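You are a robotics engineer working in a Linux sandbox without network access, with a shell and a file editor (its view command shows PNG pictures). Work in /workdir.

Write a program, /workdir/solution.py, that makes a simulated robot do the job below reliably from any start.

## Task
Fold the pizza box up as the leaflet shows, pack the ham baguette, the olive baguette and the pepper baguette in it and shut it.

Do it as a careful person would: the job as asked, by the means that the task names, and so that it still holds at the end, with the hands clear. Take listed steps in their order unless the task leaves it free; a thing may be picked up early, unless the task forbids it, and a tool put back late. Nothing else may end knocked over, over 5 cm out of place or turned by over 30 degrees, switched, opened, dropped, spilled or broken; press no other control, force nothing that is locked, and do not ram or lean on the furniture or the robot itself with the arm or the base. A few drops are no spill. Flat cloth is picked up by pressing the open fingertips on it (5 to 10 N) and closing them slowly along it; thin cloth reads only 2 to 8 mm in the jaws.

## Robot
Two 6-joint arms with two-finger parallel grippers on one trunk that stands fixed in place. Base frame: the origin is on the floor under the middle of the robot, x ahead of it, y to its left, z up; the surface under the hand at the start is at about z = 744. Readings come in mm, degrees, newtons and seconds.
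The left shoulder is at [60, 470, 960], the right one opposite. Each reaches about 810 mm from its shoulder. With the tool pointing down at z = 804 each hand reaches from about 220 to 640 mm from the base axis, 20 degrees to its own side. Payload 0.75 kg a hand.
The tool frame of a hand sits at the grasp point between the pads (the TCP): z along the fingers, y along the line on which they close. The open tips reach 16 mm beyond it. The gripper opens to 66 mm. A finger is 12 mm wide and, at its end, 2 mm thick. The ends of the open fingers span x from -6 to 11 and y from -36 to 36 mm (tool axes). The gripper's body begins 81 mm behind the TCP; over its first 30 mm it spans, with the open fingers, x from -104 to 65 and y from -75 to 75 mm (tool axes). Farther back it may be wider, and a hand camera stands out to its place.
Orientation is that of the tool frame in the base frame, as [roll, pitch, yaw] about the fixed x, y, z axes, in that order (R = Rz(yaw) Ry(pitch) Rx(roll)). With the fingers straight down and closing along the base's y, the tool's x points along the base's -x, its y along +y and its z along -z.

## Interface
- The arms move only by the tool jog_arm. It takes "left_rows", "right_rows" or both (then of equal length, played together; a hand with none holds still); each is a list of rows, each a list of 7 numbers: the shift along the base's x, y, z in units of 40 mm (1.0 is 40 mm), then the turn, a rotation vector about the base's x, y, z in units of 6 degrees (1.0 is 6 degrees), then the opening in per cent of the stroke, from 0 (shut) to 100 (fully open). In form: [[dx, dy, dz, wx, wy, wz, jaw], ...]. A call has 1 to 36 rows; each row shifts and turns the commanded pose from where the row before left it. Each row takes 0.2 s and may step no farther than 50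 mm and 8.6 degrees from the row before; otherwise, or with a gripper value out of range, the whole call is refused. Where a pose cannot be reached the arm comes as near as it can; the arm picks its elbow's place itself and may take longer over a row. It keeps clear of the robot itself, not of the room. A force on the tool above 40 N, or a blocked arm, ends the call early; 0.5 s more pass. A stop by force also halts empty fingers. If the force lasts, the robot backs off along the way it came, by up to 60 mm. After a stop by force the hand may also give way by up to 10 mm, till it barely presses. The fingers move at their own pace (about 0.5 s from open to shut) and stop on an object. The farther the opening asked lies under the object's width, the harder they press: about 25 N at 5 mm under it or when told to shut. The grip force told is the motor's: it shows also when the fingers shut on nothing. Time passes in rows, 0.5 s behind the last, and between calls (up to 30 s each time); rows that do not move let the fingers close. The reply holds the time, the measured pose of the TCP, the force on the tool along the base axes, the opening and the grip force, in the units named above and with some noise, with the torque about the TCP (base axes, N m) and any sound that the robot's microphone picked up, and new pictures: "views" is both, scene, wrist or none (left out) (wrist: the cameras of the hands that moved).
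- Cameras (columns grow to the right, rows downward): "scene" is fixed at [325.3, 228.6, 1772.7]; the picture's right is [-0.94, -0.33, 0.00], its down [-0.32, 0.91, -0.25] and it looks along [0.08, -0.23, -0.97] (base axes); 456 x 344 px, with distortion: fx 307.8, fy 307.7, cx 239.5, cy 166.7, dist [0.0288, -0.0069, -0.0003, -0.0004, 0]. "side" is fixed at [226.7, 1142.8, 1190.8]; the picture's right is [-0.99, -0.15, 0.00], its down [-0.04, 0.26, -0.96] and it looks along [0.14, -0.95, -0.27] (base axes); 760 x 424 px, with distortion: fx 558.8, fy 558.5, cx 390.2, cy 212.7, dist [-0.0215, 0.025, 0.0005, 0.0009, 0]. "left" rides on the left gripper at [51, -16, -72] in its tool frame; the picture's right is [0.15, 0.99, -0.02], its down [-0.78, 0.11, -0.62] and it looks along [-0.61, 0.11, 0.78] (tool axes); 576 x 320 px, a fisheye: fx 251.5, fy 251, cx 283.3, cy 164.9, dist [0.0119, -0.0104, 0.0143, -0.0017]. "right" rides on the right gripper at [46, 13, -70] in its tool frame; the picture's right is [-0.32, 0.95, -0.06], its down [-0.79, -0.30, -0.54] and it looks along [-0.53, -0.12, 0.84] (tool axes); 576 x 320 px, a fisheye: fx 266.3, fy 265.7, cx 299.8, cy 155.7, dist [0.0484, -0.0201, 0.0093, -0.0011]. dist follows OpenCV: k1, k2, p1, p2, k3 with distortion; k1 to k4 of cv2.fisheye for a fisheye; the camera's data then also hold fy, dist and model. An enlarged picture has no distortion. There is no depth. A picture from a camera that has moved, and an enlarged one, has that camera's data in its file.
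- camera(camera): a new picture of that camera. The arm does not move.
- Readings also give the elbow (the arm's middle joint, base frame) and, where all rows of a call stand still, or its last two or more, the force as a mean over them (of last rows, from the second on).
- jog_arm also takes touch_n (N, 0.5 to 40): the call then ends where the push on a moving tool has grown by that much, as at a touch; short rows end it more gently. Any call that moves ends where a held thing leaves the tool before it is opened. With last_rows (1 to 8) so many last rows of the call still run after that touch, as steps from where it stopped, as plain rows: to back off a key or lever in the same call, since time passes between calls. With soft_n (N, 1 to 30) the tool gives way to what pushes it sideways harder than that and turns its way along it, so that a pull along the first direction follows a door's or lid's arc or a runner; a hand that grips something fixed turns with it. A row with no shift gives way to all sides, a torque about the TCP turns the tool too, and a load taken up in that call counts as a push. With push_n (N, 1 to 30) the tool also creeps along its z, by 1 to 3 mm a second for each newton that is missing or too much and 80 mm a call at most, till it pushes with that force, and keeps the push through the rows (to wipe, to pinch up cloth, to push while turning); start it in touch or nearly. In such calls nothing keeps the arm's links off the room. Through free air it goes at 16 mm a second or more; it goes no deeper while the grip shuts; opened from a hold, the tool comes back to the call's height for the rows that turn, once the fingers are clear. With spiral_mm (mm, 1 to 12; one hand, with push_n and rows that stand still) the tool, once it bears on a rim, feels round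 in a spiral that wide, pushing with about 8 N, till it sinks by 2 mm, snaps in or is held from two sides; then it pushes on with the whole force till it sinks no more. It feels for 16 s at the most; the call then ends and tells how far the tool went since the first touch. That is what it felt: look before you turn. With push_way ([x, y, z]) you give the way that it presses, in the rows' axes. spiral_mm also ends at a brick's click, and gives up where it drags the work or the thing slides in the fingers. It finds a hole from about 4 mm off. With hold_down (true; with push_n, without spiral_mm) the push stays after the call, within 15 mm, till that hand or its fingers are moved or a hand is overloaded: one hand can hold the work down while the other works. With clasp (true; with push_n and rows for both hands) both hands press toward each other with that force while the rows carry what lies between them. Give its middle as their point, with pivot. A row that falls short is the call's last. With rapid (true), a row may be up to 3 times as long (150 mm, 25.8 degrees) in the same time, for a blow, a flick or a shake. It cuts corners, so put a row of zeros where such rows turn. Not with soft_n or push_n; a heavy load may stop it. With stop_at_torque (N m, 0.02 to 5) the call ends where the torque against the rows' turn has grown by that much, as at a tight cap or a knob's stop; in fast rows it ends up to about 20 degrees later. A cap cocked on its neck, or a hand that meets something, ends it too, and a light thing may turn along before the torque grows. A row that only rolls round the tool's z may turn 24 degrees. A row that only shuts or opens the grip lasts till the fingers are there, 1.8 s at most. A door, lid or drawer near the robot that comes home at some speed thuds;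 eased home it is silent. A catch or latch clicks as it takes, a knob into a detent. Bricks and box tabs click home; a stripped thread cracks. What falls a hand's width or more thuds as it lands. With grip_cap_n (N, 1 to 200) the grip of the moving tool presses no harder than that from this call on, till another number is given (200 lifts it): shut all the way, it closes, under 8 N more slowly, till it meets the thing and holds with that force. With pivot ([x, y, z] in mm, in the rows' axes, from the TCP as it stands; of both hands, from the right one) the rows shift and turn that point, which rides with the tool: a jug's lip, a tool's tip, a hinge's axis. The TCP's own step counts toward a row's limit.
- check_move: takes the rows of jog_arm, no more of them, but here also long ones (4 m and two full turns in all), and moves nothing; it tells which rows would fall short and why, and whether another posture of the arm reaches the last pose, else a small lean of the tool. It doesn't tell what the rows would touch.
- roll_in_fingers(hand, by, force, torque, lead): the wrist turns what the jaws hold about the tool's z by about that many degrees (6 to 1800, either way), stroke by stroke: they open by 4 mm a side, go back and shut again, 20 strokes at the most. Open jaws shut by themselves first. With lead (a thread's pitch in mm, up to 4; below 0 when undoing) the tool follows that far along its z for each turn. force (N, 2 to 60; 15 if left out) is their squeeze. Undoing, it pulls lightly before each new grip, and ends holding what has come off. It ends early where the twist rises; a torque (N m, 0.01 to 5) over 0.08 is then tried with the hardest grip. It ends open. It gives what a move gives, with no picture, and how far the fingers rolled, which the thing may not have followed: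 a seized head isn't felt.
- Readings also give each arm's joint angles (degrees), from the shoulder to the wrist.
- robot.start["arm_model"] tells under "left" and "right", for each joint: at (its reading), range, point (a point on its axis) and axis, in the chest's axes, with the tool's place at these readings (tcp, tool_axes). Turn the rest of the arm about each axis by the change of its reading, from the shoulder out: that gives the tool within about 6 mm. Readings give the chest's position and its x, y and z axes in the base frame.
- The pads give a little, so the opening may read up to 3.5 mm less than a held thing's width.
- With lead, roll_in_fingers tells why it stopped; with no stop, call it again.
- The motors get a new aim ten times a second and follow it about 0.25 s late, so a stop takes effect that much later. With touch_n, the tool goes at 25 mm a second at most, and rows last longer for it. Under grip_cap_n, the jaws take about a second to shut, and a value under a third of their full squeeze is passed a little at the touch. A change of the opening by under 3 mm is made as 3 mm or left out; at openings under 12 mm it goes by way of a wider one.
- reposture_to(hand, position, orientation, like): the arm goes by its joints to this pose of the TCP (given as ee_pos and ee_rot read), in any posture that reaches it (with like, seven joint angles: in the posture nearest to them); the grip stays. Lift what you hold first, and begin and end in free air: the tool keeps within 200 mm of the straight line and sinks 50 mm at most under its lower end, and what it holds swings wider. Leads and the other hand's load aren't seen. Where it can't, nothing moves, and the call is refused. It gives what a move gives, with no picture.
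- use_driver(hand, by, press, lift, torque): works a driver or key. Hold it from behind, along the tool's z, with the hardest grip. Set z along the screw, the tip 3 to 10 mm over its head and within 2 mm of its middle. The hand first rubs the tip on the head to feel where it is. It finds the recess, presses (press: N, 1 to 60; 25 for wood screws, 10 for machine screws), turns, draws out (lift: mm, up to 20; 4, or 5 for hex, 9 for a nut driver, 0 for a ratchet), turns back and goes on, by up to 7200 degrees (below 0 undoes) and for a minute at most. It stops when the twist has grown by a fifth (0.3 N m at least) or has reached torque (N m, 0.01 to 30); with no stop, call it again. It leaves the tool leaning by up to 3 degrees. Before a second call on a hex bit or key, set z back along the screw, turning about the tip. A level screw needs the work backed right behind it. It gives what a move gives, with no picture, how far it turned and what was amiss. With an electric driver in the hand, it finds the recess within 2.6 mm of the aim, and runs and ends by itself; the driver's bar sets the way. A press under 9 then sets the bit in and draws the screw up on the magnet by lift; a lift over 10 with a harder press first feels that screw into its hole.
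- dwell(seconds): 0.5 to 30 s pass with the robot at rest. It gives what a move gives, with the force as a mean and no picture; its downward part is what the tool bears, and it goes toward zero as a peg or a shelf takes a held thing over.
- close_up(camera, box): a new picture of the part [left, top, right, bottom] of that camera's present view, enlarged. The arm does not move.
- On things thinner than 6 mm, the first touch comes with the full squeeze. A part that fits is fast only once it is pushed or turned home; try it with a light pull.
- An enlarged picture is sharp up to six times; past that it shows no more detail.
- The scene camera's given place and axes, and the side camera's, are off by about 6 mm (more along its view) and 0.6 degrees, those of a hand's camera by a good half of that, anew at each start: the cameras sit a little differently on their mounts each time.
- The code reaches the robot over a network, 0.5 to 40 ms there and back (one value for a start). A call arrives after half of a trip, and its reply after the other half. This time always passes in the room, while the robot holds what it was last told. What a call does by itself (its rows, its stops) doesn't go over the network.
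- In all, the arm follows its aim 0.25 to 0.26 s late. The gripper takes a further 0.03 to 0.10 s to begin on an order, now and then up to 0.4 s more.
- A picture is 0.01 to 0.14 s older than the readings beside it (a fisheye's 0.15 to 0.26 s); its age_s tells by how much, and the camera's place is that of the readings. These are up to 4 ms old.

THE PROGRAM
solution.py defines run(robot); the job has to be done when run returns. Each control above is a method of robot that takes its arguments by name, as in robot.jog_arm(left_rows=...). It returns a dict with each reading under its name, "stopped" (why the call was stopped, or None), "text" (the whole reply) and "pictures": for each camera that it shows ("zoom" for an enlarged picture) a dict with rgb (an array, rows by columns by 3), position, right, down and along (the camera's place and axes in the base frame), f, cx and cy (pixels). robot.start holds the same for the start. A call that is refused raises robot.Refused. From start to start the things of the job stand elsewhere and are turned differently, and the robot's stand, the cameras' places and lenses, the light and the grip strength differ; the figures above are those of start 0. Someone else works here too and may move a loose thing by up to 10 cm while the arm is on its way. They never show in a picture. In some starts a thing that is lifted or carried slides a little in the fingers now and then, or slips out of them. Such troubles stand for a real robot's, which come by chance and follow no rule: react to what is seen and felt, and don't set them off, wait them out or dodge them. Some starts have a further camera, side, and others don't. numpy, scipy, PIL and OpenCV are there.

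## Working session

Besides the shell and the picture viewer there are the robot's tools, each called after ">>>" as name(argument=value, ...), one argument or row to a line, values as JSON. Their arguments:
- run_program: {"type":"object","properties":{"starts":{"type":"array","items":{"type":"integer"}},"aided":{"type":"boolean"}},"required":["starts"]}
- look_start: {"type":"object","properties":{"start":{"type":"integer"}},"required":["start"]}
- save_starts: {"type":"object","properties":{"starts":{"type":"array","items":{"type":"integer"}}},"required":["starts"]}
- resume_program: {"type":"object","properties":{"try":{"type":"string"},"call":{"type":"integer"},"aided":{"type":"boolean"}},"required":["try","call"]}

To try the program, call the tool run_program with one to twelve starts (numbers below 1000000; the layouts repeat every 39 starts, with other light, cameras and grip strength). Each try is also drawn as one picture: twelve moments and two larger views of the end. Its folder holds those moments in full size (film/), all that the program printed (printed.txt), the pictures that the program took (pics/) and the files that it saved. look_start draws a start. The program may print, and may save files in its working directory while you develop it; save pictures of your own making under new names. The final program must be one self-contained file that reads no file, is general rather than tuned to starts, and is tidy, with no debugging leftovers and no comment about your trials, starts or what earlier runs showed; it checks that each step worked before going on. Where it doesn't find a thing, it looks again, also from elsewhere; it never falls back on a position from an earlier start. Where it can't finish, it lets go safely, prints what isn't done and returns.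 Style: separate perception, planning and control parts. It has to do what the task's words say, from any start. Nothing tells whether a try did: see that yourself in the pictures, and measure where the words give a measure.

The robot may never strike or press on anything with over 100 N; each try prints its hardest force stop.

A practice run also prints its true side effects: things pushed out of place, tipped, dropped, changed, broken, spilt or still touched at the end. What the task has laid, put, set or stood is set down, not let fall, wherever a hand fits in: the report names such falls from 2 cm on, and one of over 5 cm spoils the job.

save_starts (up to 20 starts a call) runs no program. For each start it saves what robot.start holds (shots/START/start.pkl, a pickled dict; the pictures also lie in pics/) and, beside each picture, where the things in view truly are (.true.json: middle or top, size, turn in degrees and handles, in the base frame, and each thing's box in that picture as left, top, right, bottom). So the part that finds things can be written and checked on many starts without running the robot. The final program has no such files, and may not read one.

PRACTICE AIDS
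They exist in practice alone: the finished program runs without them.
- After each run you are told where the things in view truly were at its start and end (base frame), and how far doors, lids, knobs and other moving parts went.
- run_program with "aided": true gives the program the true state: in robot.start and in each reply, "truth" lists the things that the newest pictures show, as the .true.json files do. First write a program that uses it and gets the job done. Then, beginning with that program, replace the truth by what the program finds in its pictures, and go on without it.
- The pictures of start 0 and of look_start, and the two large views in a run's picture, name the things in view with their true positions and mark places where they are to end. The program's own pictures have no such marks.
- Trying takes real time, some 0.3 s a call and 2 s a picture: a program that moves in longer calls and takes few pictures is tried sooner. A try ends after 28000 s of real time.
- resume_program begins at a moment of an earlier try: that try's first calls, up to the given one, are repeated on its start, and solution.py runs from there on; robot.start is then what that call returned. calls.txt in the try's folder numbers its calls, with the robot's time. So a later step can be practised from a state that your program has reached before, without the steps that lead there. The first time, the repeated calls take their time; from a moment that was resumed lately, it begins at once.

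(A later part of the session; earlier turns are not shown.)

View /workdir/runs/058_start10/film.png

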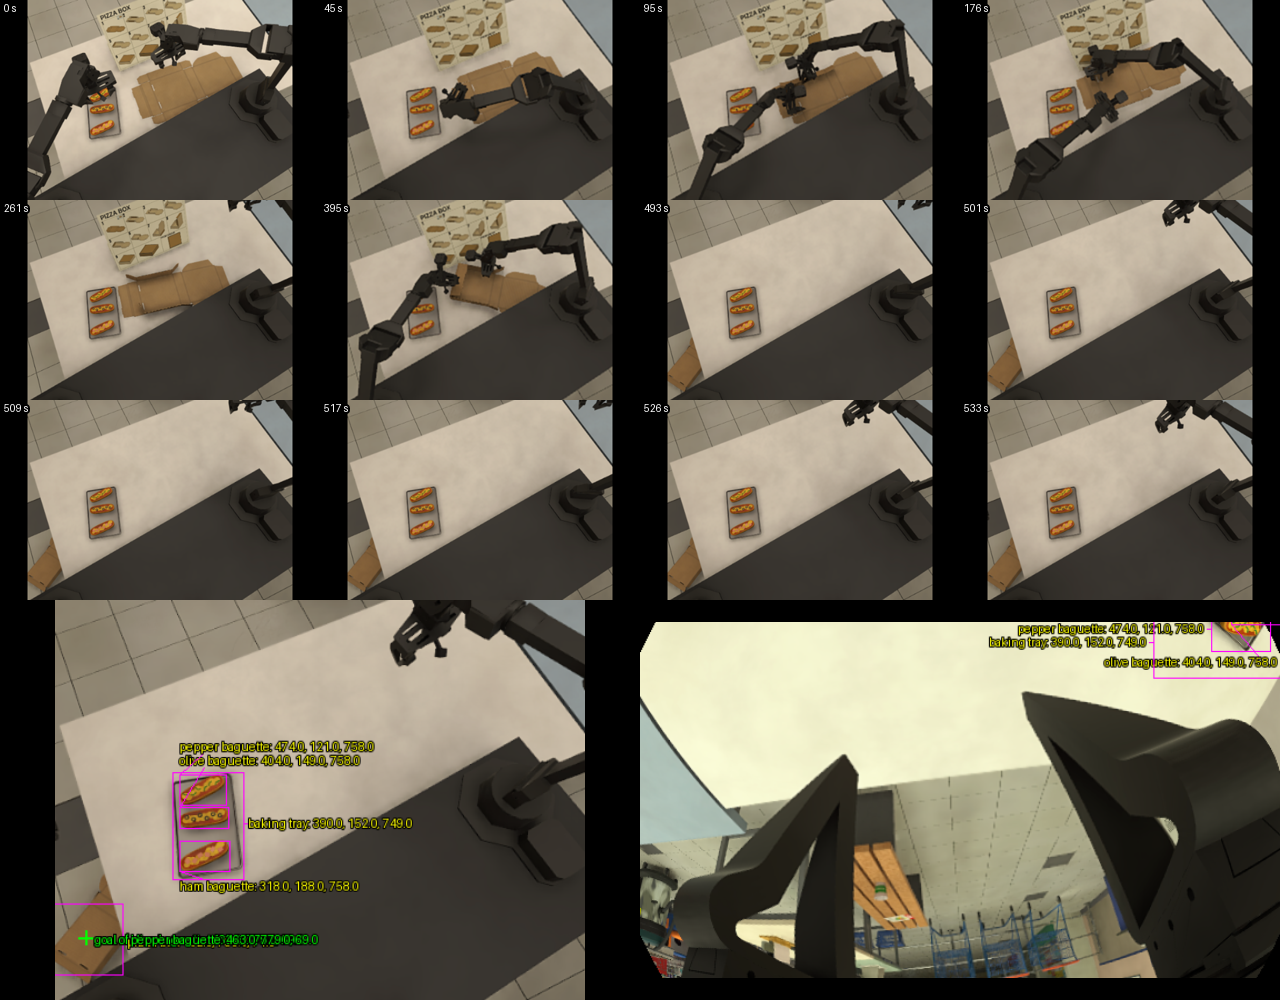

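```bash
cd /workdir && wc -l src/*.py && cat src/g_job.py
```

```text
   189 src/a_kin.py
   132 src/b_box.py
   570 src/c_see.py
   371 src/d_stroke.py
   304 src/e_plan.py
   232 src/f_ctl.py
   363 src/g_job.py
  2161 total


# ======================================================================================
# The job
# ======================================================================================

HOLD = 22.0
GENTLE_GRIP = 4.0
TRIES = 8
SLOTS = {"ham": 52.0, "olive": -4.0, "pepper": -60.0}
LOCKED = {"far": 90, "near": 90, "far front ear": 90, "near front ear": 90, "front": 90, "rim": 80, "inner": 99}
SHUT = {"back": 89, "lid": 91, "flap": 87, "far wing": 90, "near wing": 90, "far back ear": 90, "near back ear": 90}


class Job:
    def __init__(self, robot):
        self.rig = Rig(robot)
        self.eyes = Eyes(self.rig)
        self.room, self.on_table, self.surveyed = None, [], False
        self.loaves, self.packed, self.covered = {}, set(), False
        self.whim = 0.0  # how far chance may sway the choice of a stroke
        self.brush = 0.0  # by how many mm loose things may be brushed, where there is no other way

    @property
    def box(self):
        return self.eyes.tracker.box

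    # ---- looking

    def survey(self):
        """Find the blank and the other things, and learn the cameras' colours and the arms' errors from the blank."""
        eyes = self.eyes
        first = [eyes.view(hand, self.rig.robot.start["pictures"][hand]) for hand in HANDS if not self.room]
        self.look_round()
        for view in (eyes.take("scene"), *first):
            if eyes.update([view]):
                eyes.learn_colours(view)
        for views in self.looks_at([self.box.at(0, y) for y in (-230, -80, 70)], 5):
            eyes.learn_colours(views[-1])
        self.on_table, self.loaves = [], {}
        self.look_round()
        self.surveyed = True

    def looks_at(self, targets, count):
        """Look at targets from so many places with each hand, giving the views from one place after another."""
        for hand, arm in self.rig.arms.items():
            for q in most_varied(viewpoints(arm.chain, self.room, self.box, targets, (90, 170)), arm.q, count):
                with suppress(NoWay, NotSeen):
                    self.go({hand: q})
                    yield self.look([hand])

    def look(self, hands=HANDS):
        self.rig.call("dwell", seconds=0.5)
        views = [self.eyes.box_view(), *map(self.eyes.take, hands)]
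        if not self.eyes.update(views):
            raise NotSeen("the box is not as it was")
        return views

    def look_round(self):
        """Swing the arms aside and find everything, wherever it may be."""
        eyes = self.eyes
        for outwards in (15, 35, -5):
            if self.room:
                self.go({hand: parked(hand, outwards) for hand in HANDS})
            else:
                self.rig.swing(outwards)
            if (eyes.tracker and eyes.update([eyes.box_view()])) or eyes.find_box():
                expected = {name: self.box.at(0, SLOTS[name]) if name in self.packed else loaf
                            for name, loaf in self.loaves.items()}
                found = eyes.find_room(expected, 0 if self.covered else len(SLOTS))
                if found:
                    return self.furnish(*found)
        raise Trouble("the box, the leaflet and the three baguettes are not all in sight")

    def furnish(self, leaflet, tray, loaves):
        """Make the planner's room from the things found. The table reaches at least as far as things lay on it."""
        def block(pose, size, slanted=False):
            return upright_block(vec(*pose[:2], self.box.origin[2]), pose[3], size - self.brush * vec(2, 2, 0), slanted)

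        outside = [loaf for loaf in loaves.values() if np.abs(self.box.local(loaf[:3])).max() > 96]
        self.on_table = self.on_table or [self.box.surface(), posed(rectangle(tray[1]), tray[0]),
                                          posed(rectangle(LEAFLET)[[0, 2]], leaflet)]
        self.loaves = loaves
        self.room = Room([*platform_blocks(self.box.origin[2]), block(leaflet, LEAFLET, slanted=True)],
                         [block(*tray), *(block(loaf, LOAF + 12 * UP) for loaf in outside)],
                         hull_block(np.concatenate(self.on_table)))

    def inspect(self):
        """Measure the creases that were worked on, looking from elsewhere till the first of them shows clearly."""
        eyes, seen = self.eyes, []
        if self.covered:
            seen += [views[-1] for views in self.looks_at([self.box.at(0, 80, 45)], 2)]
            self.go({})
        views = self.look()
        if eyes.unsure:
            name, seen = next(iter(eyes.unsure)), seen + views
            middle = self.box.place(name, PANELS[name][3].mean(0))
            others = self.looks_at([middle], 3)
            while name not in eyes.find_folds(seen, eyes.unsure) and (more := next(others, None)):
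                views = more
                seen += more
            eyes.unsure = {}
            eyes.update(views)

    def recover(self):
        """After any trouble: draw the hands back, and see how things stand."""
        self.rig.let_go(*(arm for arm in self.rig.arms.values() if arm.at_work))
        self.look_round()
        if self.eyes.unsure:
            self.inspect()

    # ---- getting ready for a stroke

    def go(self, goals):
        """Take hands to their goals; one that has none keeps out of the way."""
        self.rig.travel(self.room, self.box, {hand: goals.get(hand, parked(hand)) for hand in HANDS})

    def plan(self, choose):
        """The plan that `choose` makes with a planner; the box is first slid elsewhere if that helps much."""
        def best(places):
            return choose(Planner(self.rig.chains, self.room, self.box, places, self.whim))

        for good_enough in (3.2, 5, 8, 12, np.inf):
            here, elsewhere = best(None), Plan()
            if here.cost <= good_enough:
                break
            self.look_round()
            for too_dear, fineness, nudge in ((0, 1, 0), (6, 3, 0), (18, 3, 22)):
                if min(here, elsewhere).cost > too_dear:
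                    elsewhere = min(elsewhere, best(places_within_sliding(self.box, self.room, fineness, nudge)))
            if not elsewhere.cost < min(here.cost - 0.5, 0.85 * here.cost):
                break
            self.slide(elsewhere.box)
            if self.room.clearance(self.box.surface()).min() < 0:
                self.look_round()
        if not np.isfinite(here.cost):
            self.brush = min(self.brush + 5, 20)
            raise Trouble("the hands find no room")
        return here

    def slide(self, goal):
        """Slide the box over the table, by a wall or, while it is flat, under two fingertips."""
        def stages(box):
            return [Box(box.origin + t * (goal.origin - box.origin) * (1, 1, 0), box.yaw + t * (goal.yaw - box.yaw), box.folds)
                    for t in np.linspace(0, 1, 4)]

        hand, hold = Planner(self.rig.chains, self.room, self.box, dict.fromkeys(stages(self.box), 0.0), self.whim).for_sliding()
        self.go({hand: lifted(in_base_frame(hold.keys, self.box)[0], 45)})
        self.look([hand])
        arm, keys = self.rig.arms[hand], [in_base_frame(hold.keys, stage)[0] for stage in stages(self.box)]
        if self.box.standing():
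            self.rig.follow(arm, [keys[0], *(replace(key, gap=0.0, step=10) for key in keys)])
        else:
            self.rig.press(arm, keys[0], 16)
            pull = arm.push + 7 * unit(keys[-1].tip - keys[0].tip)
            self.rig.follow(arm, [lifted(key, arm.aim.tip[2] - key.tip[2], push=pull, step=6) for key in keys])
        self.rig.let_go(arm)
        self.eyes.tracker.assume(Tracker.PLACE, (*goal.origin[:2], goal.yaw), (10, 10, 4))
        self.look([hand])

    # ---- folding

    def fold(self, make_strokes, make_holds, panels):
        """Fold whichever of the panels is the easiest to get at, while the other hand holds the box."""
        plan = self.plan(lambda planner: min(planner.with_holder(make_strokes(self.box.at_origin(), panel), make_holds)
                                             for panel in panels))
        worker, holder = (self.rig.arms[hand] for hand in plan.hands)
        keys, (hold,) = (in_base_frame(stroke.keys, self.box) for stroke in plan.strokes)
        self.go({holder.name: lifted(hold, 45), worker.name: keys[0]})
        self.look()
        keys, (hold,) = (in_base_frame(stroke.keys, self.box) for stroke in plan.strokes)
        if hold.mark == "grip":
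            grip = replace(hold, gap=0.0)
            self.rig.follow(holder, [hold, grip, grip, grip, replace(grip, push=-12 * UP)])
        else:
            self.rig.press(holder, hold, HOLD)
        self.eyes.expect(plan.strokes[0])
        self.run_keys(worker, keys, holder)
        self.rig.let_go(holder)
        self.inspect()

    def run_keys(self, worker, keys, holder):
        """Go through keys, halting at marked ones: to take up where a touch was, to set a crease, to seat the tabs."""
        placed, done, shift, sink = [], 0, np.zeros(3), 0.0
        for key in keys:
            level = key.push * (1, 1, 0)
            placed.append(replace(key, tip=key.tip + shift - sink * np.linalg.norm(level) * UP))
            if key.mark or key is keys[-1]:
                self.rig.follow(worker, placed[done:], holder)
                for passed in placed[done:]:
                    self.eyes.tracker.assume_folds(passed.folds)
                done = len(placed)
                self.note(key, worker)
            if key.mark == "edge":
                sink = self.keep_down(worker, holder, *placed[-2:]) / np.linalg.norm(level)
                if unit(level) @ (worker.pose[0] - key.tip) > 11:
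                    raise Trouble("the finger has missed the edge")
            if key.mark in ("table", "edge"):
                way = UP if key.mark == "table" else unit(level)
                shift += way * np.clip(way @ (worker.pose[0] - placed[-1].tip), -8, 7)
            if key.mark in ("bend", "crease"):
                self.rig.reach(worker)
            if key.mark in ("crease", "set"):
                self.rig.call("dwell", seconds=5)
            if key.mark == "tabs":
                self.seat_tabs(worker, holder)

    def keep_down(self, worker, holder, beside, against):
        """If a fingertip rides up as it pushes on an edge, set it on again and aim lower; returns how much lower."""
        depth = 0.0
        for _ in range(3):
            rise = worker.pose[0][2] - against.tip[2]
            if rise > 1:
                depth += rise + 1
                self.rig.follow(worker, [lifted(beside, 5), beside, replace(against, tip=against.tip - depth * UP)], holder)
        return depth

    def seat_tabs(self, worker, holder):
        """Squeeze the double wall shut, then hold it lightly so that the tabs can drop into their slots."""
        grip = worker.aim
        for push in ((0, 0, 5), (0, 6, 5), (0, 12, 5), (0, 12, -8), (0, 18, 5)):
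            if worker.width > 10:
                self.rig.follow(worker, [replace(grip, push=self.box.rot @ push)] * 4, holder)
                self.note(grip, worker)
        for squeeze, tilt in ((10, 0), (9, 4), (7, 4), (7, 0), (6, 6)):
            if self.rig.clicks < 2:
                key = replace(grip, rot=turn(tilt * self.box.rot[:, 0]) @ grip.rot, push=-8 * UP)
                self.rig.follow(worker, [key] * 10, holder, grip_cap_n=squeeze)
                self.note(grip, worker)
        self.rig.follow(worker, [replace(grip, gap=16.0)], holder, grip_cap_n=200)
        if self.rig.clicks >= 2:
            self.eyes.tracker.locked, self.eyes.unsure = LOCKED, {}

    # ---- packing

    def lies_packed(self, name):
        x, y, _ = self.box.local(posed(loaf_outline(*LOAF[:2]), self.loaves[name])).T
        return np.abs(x).max() < 80 and y.max() < 88 and np.abs(y - SLOTS[name]).max() < LOAF[1] / 2 + 14

    def pack(self, name):
        """Lay a baguette in its place in the box; it is put back if the box has gone meanwhile."""
        plan = self.plan(lambda planner: planner.for_packing(self.loaves[name], SLOTS[name]))
        (hand,), (stroke,), loaf = plan.hands, plan.strokes, self.loaves[name]
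        arm, (hover, *keys, _, _) = self.rig.arms[hand], in_base_frame(stroke.keys, plan.box)
        self.go({hand: hover})
        self.rig.call("dwell", seconds=0.5)
        seen = self.eyes.find_loaf(hand, loaf)
        if seen is None:
            raise Trouble("it is not where it was")
        rot = rz(seen[3] - loaf[3])
        keys[:3] = [replace(key, tip=seen[:3] + rot @ (key.tip - loaf[:3]), rot=rot @ key.rot) for key in keys[:3]]
        way = [replace(key, gap=0.0) for key in keys[1:]]
        self.rig.follow(arm, keys[:2])
        for ease in (0, 3, 6):
            if arm.width > 54:
                self.rig.follow(arm, [lifted(way[0], ease, step=25)] * 3, grip_cap_n=GENTLE_GRIP)
        self.note(way[0], arm)
        if not 25 < arm.width < 56:
            raise Trouble("the jaws have missed it")
        self.rig.follow(arm, way[1:], carrying=True)
        try:
            self.look([hand])
        except Trouble:
            self.rig.follow(arm, way[::-1], carrying=True)
            raise
        above, down, away = in_base_frame(stroke.keys[-3:], self.box)
        self.rig.follow(arm, [replace(above, gap=0.0), lifted(down, -2, gap=0.0, step=6)], carrying=True)
        self.note(down, arm)
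        loose = replace(arm.aim, gap=arm.width + 10)
        self.rig.follow(arm, [loose, loose, loose, replace(away, gap=loose.gap)])
        self.packed.add(name)
        self.look_round()

    # ---- shutting

    def is_shut(self):
        return not self.eyes.unsure and self.box.folds["back"] + self.box.folds["lid"] > 173.5

    def shut(self):
        """The hands take turns: each goes on till it holds the box or the lid for the other."""
        def go_on(arm, keys):
            count = [*(key.mark for key in keys), "over"].index("over") + 1
            self.run_keys(arm, keys[:count], left if arm is right else right)
            del keys[:count]

        left, right = self.rig.arms.values()
        parts = stop_strokes(), swing_strokes(self.box.at_origin()), tuck_strokes(self.box.at_origin())
        plan = self.plan(lambda planner: planner.in_turn(parts, ("left", "right", "left")))
        self.go({hand: in_base_frame(stroke.keys, self.box)[0] for hand, stroke in zip(HANDS, plan.strokes)})
        self.look()
        stop, swing, tuck = (in_base_frame(stroke.keys, self.box) for stroke in plan.strokes)
        self.eyes.expect(*plan.strokes[1:])
        self.covered = True
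        for arm, keys in ((left, stop), (right, swing), (left, stop)):
            go_on(arm, keys)
        self.rig.travel(self.room, self.box, {"left": tuck.pop(0)})
        for arm, keys in ((left, tuck), (right, swing), (left, tuck), (right, swing)):
            go_on(arm, keys)
        self.eyes.tracker.assume_folds(SHUT)
        self.inspect()

    # ---- the steps

    def steps(self):
        """What is to be done, in order: each step's name, a test of whether it is done, and a try at it."""
        def folding(name, make_strokes, panels, enough):
            def left():
                return [panel for panel in panels if self.box.folds[panel] < enough]

            return name, lambda: not left(), lambda: self.fold(make_strokes, hold_strokes, left())

        def packing(name):
            return f"packing the {name} baguette", lambda: self.lies_packed(name), lambda: self.pack(name)

        return [("finding the things", lambda: self.surveyed, self.survey),
                folding("raising the sides", side_strokes, ("near", "far"), 66),
                folding("turning the front ears in", ear_strokes, ("near front ear", "far front ear"), 52),
                folding("raising the front wall", front_strokes, ("front",), 25),
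                ("locking the front wall", lambda: self.eyes.tracker.locked, lambda: self.fold(roll_strokes, side_holds, ["inner"])),
                folding("turning the back ears in", ear_strokes, ("near back ear", "far back ear"), 72),
                folding("raising the back wall", back_strokes, ("back",), 20),
                folding("turning the wings in", wing_strokes, ("near wing", "far wing"), 45),
                folding("creasing the wings", pinch_strokes, ("near wing", "far wing"), 84),
                folding("turning the flap in", flap_strokes, ("flap",), 36),
                *map(packing, SLOTS),
                ("shutting the box", self.is_shut, self.shut)]

    def achieve(self, name, done, attempt):
        """Try at a step till it is seen to be done; later tries differ from the first ones."""
        upset, self.brush = False, 0.0
        for count in range(TRIES + 1):
            try:
                if upset:
                    self.recover()
                self.whim, upset = 1.0 * (upset or count > 1), False
                if done():
                    return
                if count < TRIES:
                    attempt()
            except (Trouble, self.rig.robot.Refused) as trouble:
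                print(f"Trouble in {name}: {trouble}")
                upset = True
        raise Trouble("it does not come right")

    def give_up(self):
        """Let go and draw back, as far as that can be done."""
        with suppress(Trouble, self.rig.robot.Refused):
            self.rig.let_go(*(arm for arm in self.rig.arms.values() if arm.at_work))
            if self.room:
                self.go({})


def run(robot):
    job = Job(robot)
    steps = job.steps()
    try:
        while steps:
            job.achieve(*steps[0])
            del steps[0]
        print("The box is folded, packed and shut.")
    except (Trouble, robot.Refused) as trouble:
        print(f"Not done: {', '.join(name for name, _, _ in steps)} ({trouble}).")
        job.give_up()
```

```bash
cd /workdir && cat src/f_ctl.py
```

```text
# ======================================================================================
# Control
# ======================================================================================


class Trouble(Exception):
    """A step cannot be carried out."""


class NoWay(Trouble):
    """The hands cannot get to where they are wanted, and have not moved."""


class NotSeen(Trouble):
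    """The pictures do not show the box as it is thought to be."""


class Servo:
    """Makes up for the soft joints: their give under load, and their friction.

    It learns the offset between the robot's commanded pose and the one tracked here (6 numbers)
    and how much the friction of the shoulder and the elbow differs from the usual (2 numbers).
    """

    GIVE = vec(0.25, 0.2, 0.12, 0.4, 0.2, 2.0)
    FRICTION = vec(0.17, 0.48, 0.4, 0.2, 0.25, 0.2)
    LOAD_FRICTION = vec(0, 0.09, 0, 0, 0, 0)
    SCATTER = vec(0.16, 0.22, 0.3, 0.33, 0.26, 0.4)

    def __init__(self, chain):
        self.chain = chain
        self.mean = np.zeros(8)
        self.cov = np.diag(vec(2.5, 2.5, 6, 1.2, 1.2, 0.6, 0.08, 0.08) ** 2)

    def band(self, q):
        extra = vec(0, *self.mean[6:], 0, 0, 0)
        return self.FRICTION + self.LOAD_FRICTION * np.abs(self.chain.gravity(q)) + extra

    def command(self, q, sense, push):
        """The pose to command so that joints moving in `sense` rest at `q` and press with `push`."""
        torque = self.chain.gravity(q) - np.degrees(self.chain.jacobian(q)[:3].T @ push) / 1000
        tcp, rot = self.chain.pose(q - self.GIVE * torque + self.band(q) * sense)
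        return tcp - self.mean[:3], rot @ turn(-self.mean[3:6])

    def learn(self, wanted, reached, sense, travel):
        """Update from the end of a move through free air."""
        use = travel > self.band(reached) + 0.3
        if not use.any() or abs(reached[4]) < 12 or reached[2] < 25:
            return
        inverse = np.linalg.inv(self.chain.jacobian(reached))
        inverse[:, 3:] = inverse[:, 3:] @ self.chain.pose(reached)[1]
        h = np.c_[inverse, -np.diag(sense)[:, 1:3]][use]
        gain = self.cov @ h.T @ np.linalg.inv(h @ self.cov @ h.T + np.diag(self.SCATTER[use] ** 2))
        self.mean = self.mean + gain @ (reached - wanted)[use]
        self.cov = self.cov - gain @ h @ self.cov + np.diag(vec(0.1, 0.1, 0.15, 0.02, 0.02, 0.02, 0, 0) ** 2)


class Arm:
    """One arm. Poses are true ones, of the point midway between the fingertips."""

    def __init__(self, name, start):
        self.name = name
        model = start["arm_model"][name]
        self.chain = Chain(vec(*start["chest position"]) + vec(*model["point"][1]))
        self.signs = np.where([1, 0, 0, 1, 0, 1], np.sign(model["axis"][0][2]), 1)
        self.servo = Servo(self.chain)
        self.zero_error = np.zeros(6)
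        self.read(start)
        self.gap, self.at_work = self.width, False
        self.restart()

    def read(self, reply):
        rot = Rotation.from_euler("xyz", reply[self.name + "_ee_rot"], degrees=True).as_matrix()
        self.read_pose = vec(*reply[self.name + "_ee_pos"]), rot
        coarse = vec(*reply[self.name + "_joint angles"])[[0, 1, 3, 4, 5, 6]] * self.signs
        fine = self.chain.joints(*self.read_pose)
        self.q_read = fine if np.abs(fine - coarse).max() < 3 else coarse
        self.width = reply[self.name + "_grip_width"]
        self.force = vec(*reply[self.name + "_contact_force"])

    def restart(self):
        """Take up the commanded pose afresh from where the arm rests."""
        self.sense, self.travel, self.push = np.zeros(6), np.zeros(6), np.zeros(3)
        self.q_aim = self.q_read.copy()
        self.sent = self.servo.command(self.q_read, self.sense, self.push)
        self.servo.cov = self.servo.cov + np.diag(vec(2, 2, 3.5, 0.5, 0.5, 0.4, 0, 0) ** 2)

    @property
    def q(self):
        return self.q_read + self.zero_error

    @property
    def pose(self):
        return self.chain.tip_pose(self.q)

    @property
    def aim(self):
        return Key(*self.chain.tip_pose(self.q_aim + self.zero_error), self.gap, push=self.push)

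    def line(self, keys):
        """Rows of (joints, gap, push) on straight lines through keys."""
        last, q, path = self.aim, self.q_aim + self.zero_error, []
        for key in keys:
            swing = turn_of(key.rot @ last.rot.T)
            n = int(max(np.linalg.norm(key.tip - last.tip) / key.step, np.linalg.norm(swing) / min(key.step, 6.5),
                        abs(key.gap - last.gap) / (3 * key.step)) + 0.8) or 1
            for t in np.arange(1, n + 1) / n:
                before, q = q, self.chain.solve(last.tip + t * (key.tip - last.tip), turn(t * swing) @ last.rot)
                jump = np.abs(q - before).max()
                if not jump < 50:
                    raise Trouble(f"the {self.name} hand cannot reach {np.round(key.tip)}")
                path += [(part, last.gap + t * (key.gap - last.gap), last.push + t * (key.push - last.push))
                         for part in np.linspace(before, q, int(jump / 12) + 2)[1:]]
            last = key
        return path

    def rows_to(self, q, gap, push):
        """The rows that take the joints to `q`, with sag and friction made up for."""
        q = q - self.zero_error
        change = q - self.q_aim
        sense = np.where(np.abs(change) > 0.01, np.sign(change), self.sense)
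        self.travel = np.where(sense == self.sense, self.travel, 0) + np.abs(change)
        tcp, rot = self.servo.command(q, sense, push)
        shift, swing = tcp - self.sent[0], turn_of(rot @ self.sent[1].T)
        self.sense, self.q_aim, self.sent, self.gap, self.push = sense, q, (tcp, rot), gap, push
        n = int(max(np.linalg.norm(shift) / 49, np.linalg.norm(swing) / 8.5)) + 1
        return [[*(shift / 40 / n).tolist(), *(swing / 6 / n).tolist(), self.jaw]] * n

    @property
    def jaw(self):
        return float(np.clip(100 * self.gap / STROKE, 0, 100))


class Rig:
    """The robot's two arms."""

    def __init__(self, robot):
        self.robot = robot
        self.arms = {name: Arm(name, robot.start) for name in HANDS}
        self.chains = {name: arm.chain for name, arm in self.arms.items()}
        self.clicks = 0

    def call(self, control, **arguments):
        reply = getattr(self.robot, control)(**arguments)
        if "left_ee_pos" in reply:
            for arm in self.arms.values():
                arm.read(reply)
        self.clicks += sum(line.count("click") for line in reply["text"].splitlines() if line.startswith("heard"))
        return reply

    def play(self, paths, free=False, carrying=False, **options):
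        """Run paths ({arm: [(joints, gap, push), ...]}) together."""
        length = max(len(path) for path in paths.values())
        done = stops = 0
        while done < length:
            rows, steps = {arm: [] for arm in paths}, []
            while done < length and len(steps) <= 32:
                for arm, path in paths.items():
                    rows[arm] += arm.rows_to(*path[min(done, len(path) - 1)])
                steps += [done] * (max(len(r) for r in rows.values()) - len(steps))
                for arm in paths:
                    rows[arm] += [[0.0] * 6 + [arm.jaw]] * (len(steps) - len(rows[arm]))
                done += 1
            reply = self.call("jog_arm", **{arm.name + "_rows": r for arm, r in rows.items()}, **options)
            stopped = reply["stopped"] or "out of reach" in reply["text"] and "a pose is out of reach"
            if stopped:
                for arm in paths:
                    arm.restart()
                stops += 1
                if carrying or stops > 12 or "held thing" not in stopped:
                    raise Trouble(stopped)
                done = steps[max(int(re.search(r"row (\d+)|$", stopped)[1] or 0) - 1, 0)]
        for arm in paths:
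            if free:
                arm.servo.learn(arm.q_aim, arm.q_read, arm.sense, arm.travel)
            arm.travel = np.zeros(6)

    def follow(self, arm, keys, holder=None, **options):
        """Go through keys; a holder braces against the level part of their push."""
        paths, arm.at_work = {arm: arm.line(keys)}, True
        if holder:
            q, down = holder.q_aim + holder.zero_error, holder.push[2]
            paths[holder] = [(q, holder.gap, vec(*-push[:2], down)) for _, _, push in paths[arm]]
        self.play(paths, **options)

    def reach(self, arm, most=24.0):
        """Bear harder in the way of the present push till the hand has got to its aim."""
        q, key = arm.q_aim + arm.zero_error, arm.aim
        way, force = unit(key.push), np.linalg.norm(key.push)
        while force <= most and way @ (key.tip - arm.pose[0]) > 0.7:
            arm.q_aim = arm.q_read.copy()
            self.play({arm: [(q, key.gap, way * (force - 2))]})
            force += min(0.8 + 0.6 * way @ (key.tip - arm.pose[0]), 4)

    def swing(self, outwards):
        """Swing both arms aside, high above the table."""
        routes = {arm: Route(arm.chain, [arm.q, parked(hand, outwards)], (STROKE, STROKE))
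                  for hand, arm in self.arms.items()}
        self.play({arm: [(q, STROKE, np.zeros(3)) for q in route.joints] for arm, route in routes.items()}, free=True)

    def travel(self, room, box, goals):
        """Take hands through the air to their goals: a key, or joint angles."""
        starts = {hand: (arm.q_aim + arm.zero_error, arm.gap) for hand, arm in self.arms.items()}
        goals = {hand: (self.chains[hand].solve(goal.tip, goal.rot), goal.gap) if isinstance(goal, Key)
                 else (goal, STROKE) for hand, goal in goals.items()}
        if not all(np.isfinite(q).all() for q, _ in goals.values()):
            raise NoWay("a hand cannot reach where it is needed")
        cost, routes = plan_routes(self.chains, room, box, starts, goals)
        if cost > 200:
            raise NoWay("there is no free way for the hands")
        self.play({self.arms[hand]: [(q, gap, np.zeros(3)) for q, gap in rows] for hand, rows in routes.items()},
                  free=True, grip_cap_n=200)
        for hand in goals:
            self.arms[hand].at_work = False

    def let_go(self, *arms):
        """Stop pushing, open the jaws, and draw the hands back as far as the arms allow."""
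        paths = {}
        for arm in arms:
            eased = lifted(arm.aim, 0)
            loose = replace(eased, gap=np.clip(max(arm.gap, arm.width + 10), 36, STROKE))
            backs = [lifted(loose, 0, length * unit(UP - loose.rot[:, 2]), step=15) for length in (48, 24)]
            backs = [key for key in backs if np.isfinite(posture_cost(arm.chain.solve(key.tip, key.rot)[None]))]
            paths[arm] = arm.line([eased, loose, loose, loose, *backs[:1]])
        if paths:
            self.play(paths)

    def press(self, arm, key, newtons):
        """Set the hand down at a key, then bear straight down from where it rests."""
        self.follow(arm, [lifted(key, 8), replace(key, push=-6 * UP, step=4)])
        arm.q_aim, arm.sense = arm.q_read.copy(), vec(0, 1, 0, 0, 0, 0)
        self.play({arm: [(arm.q, arm.gap, -newtons * UP)]})
```

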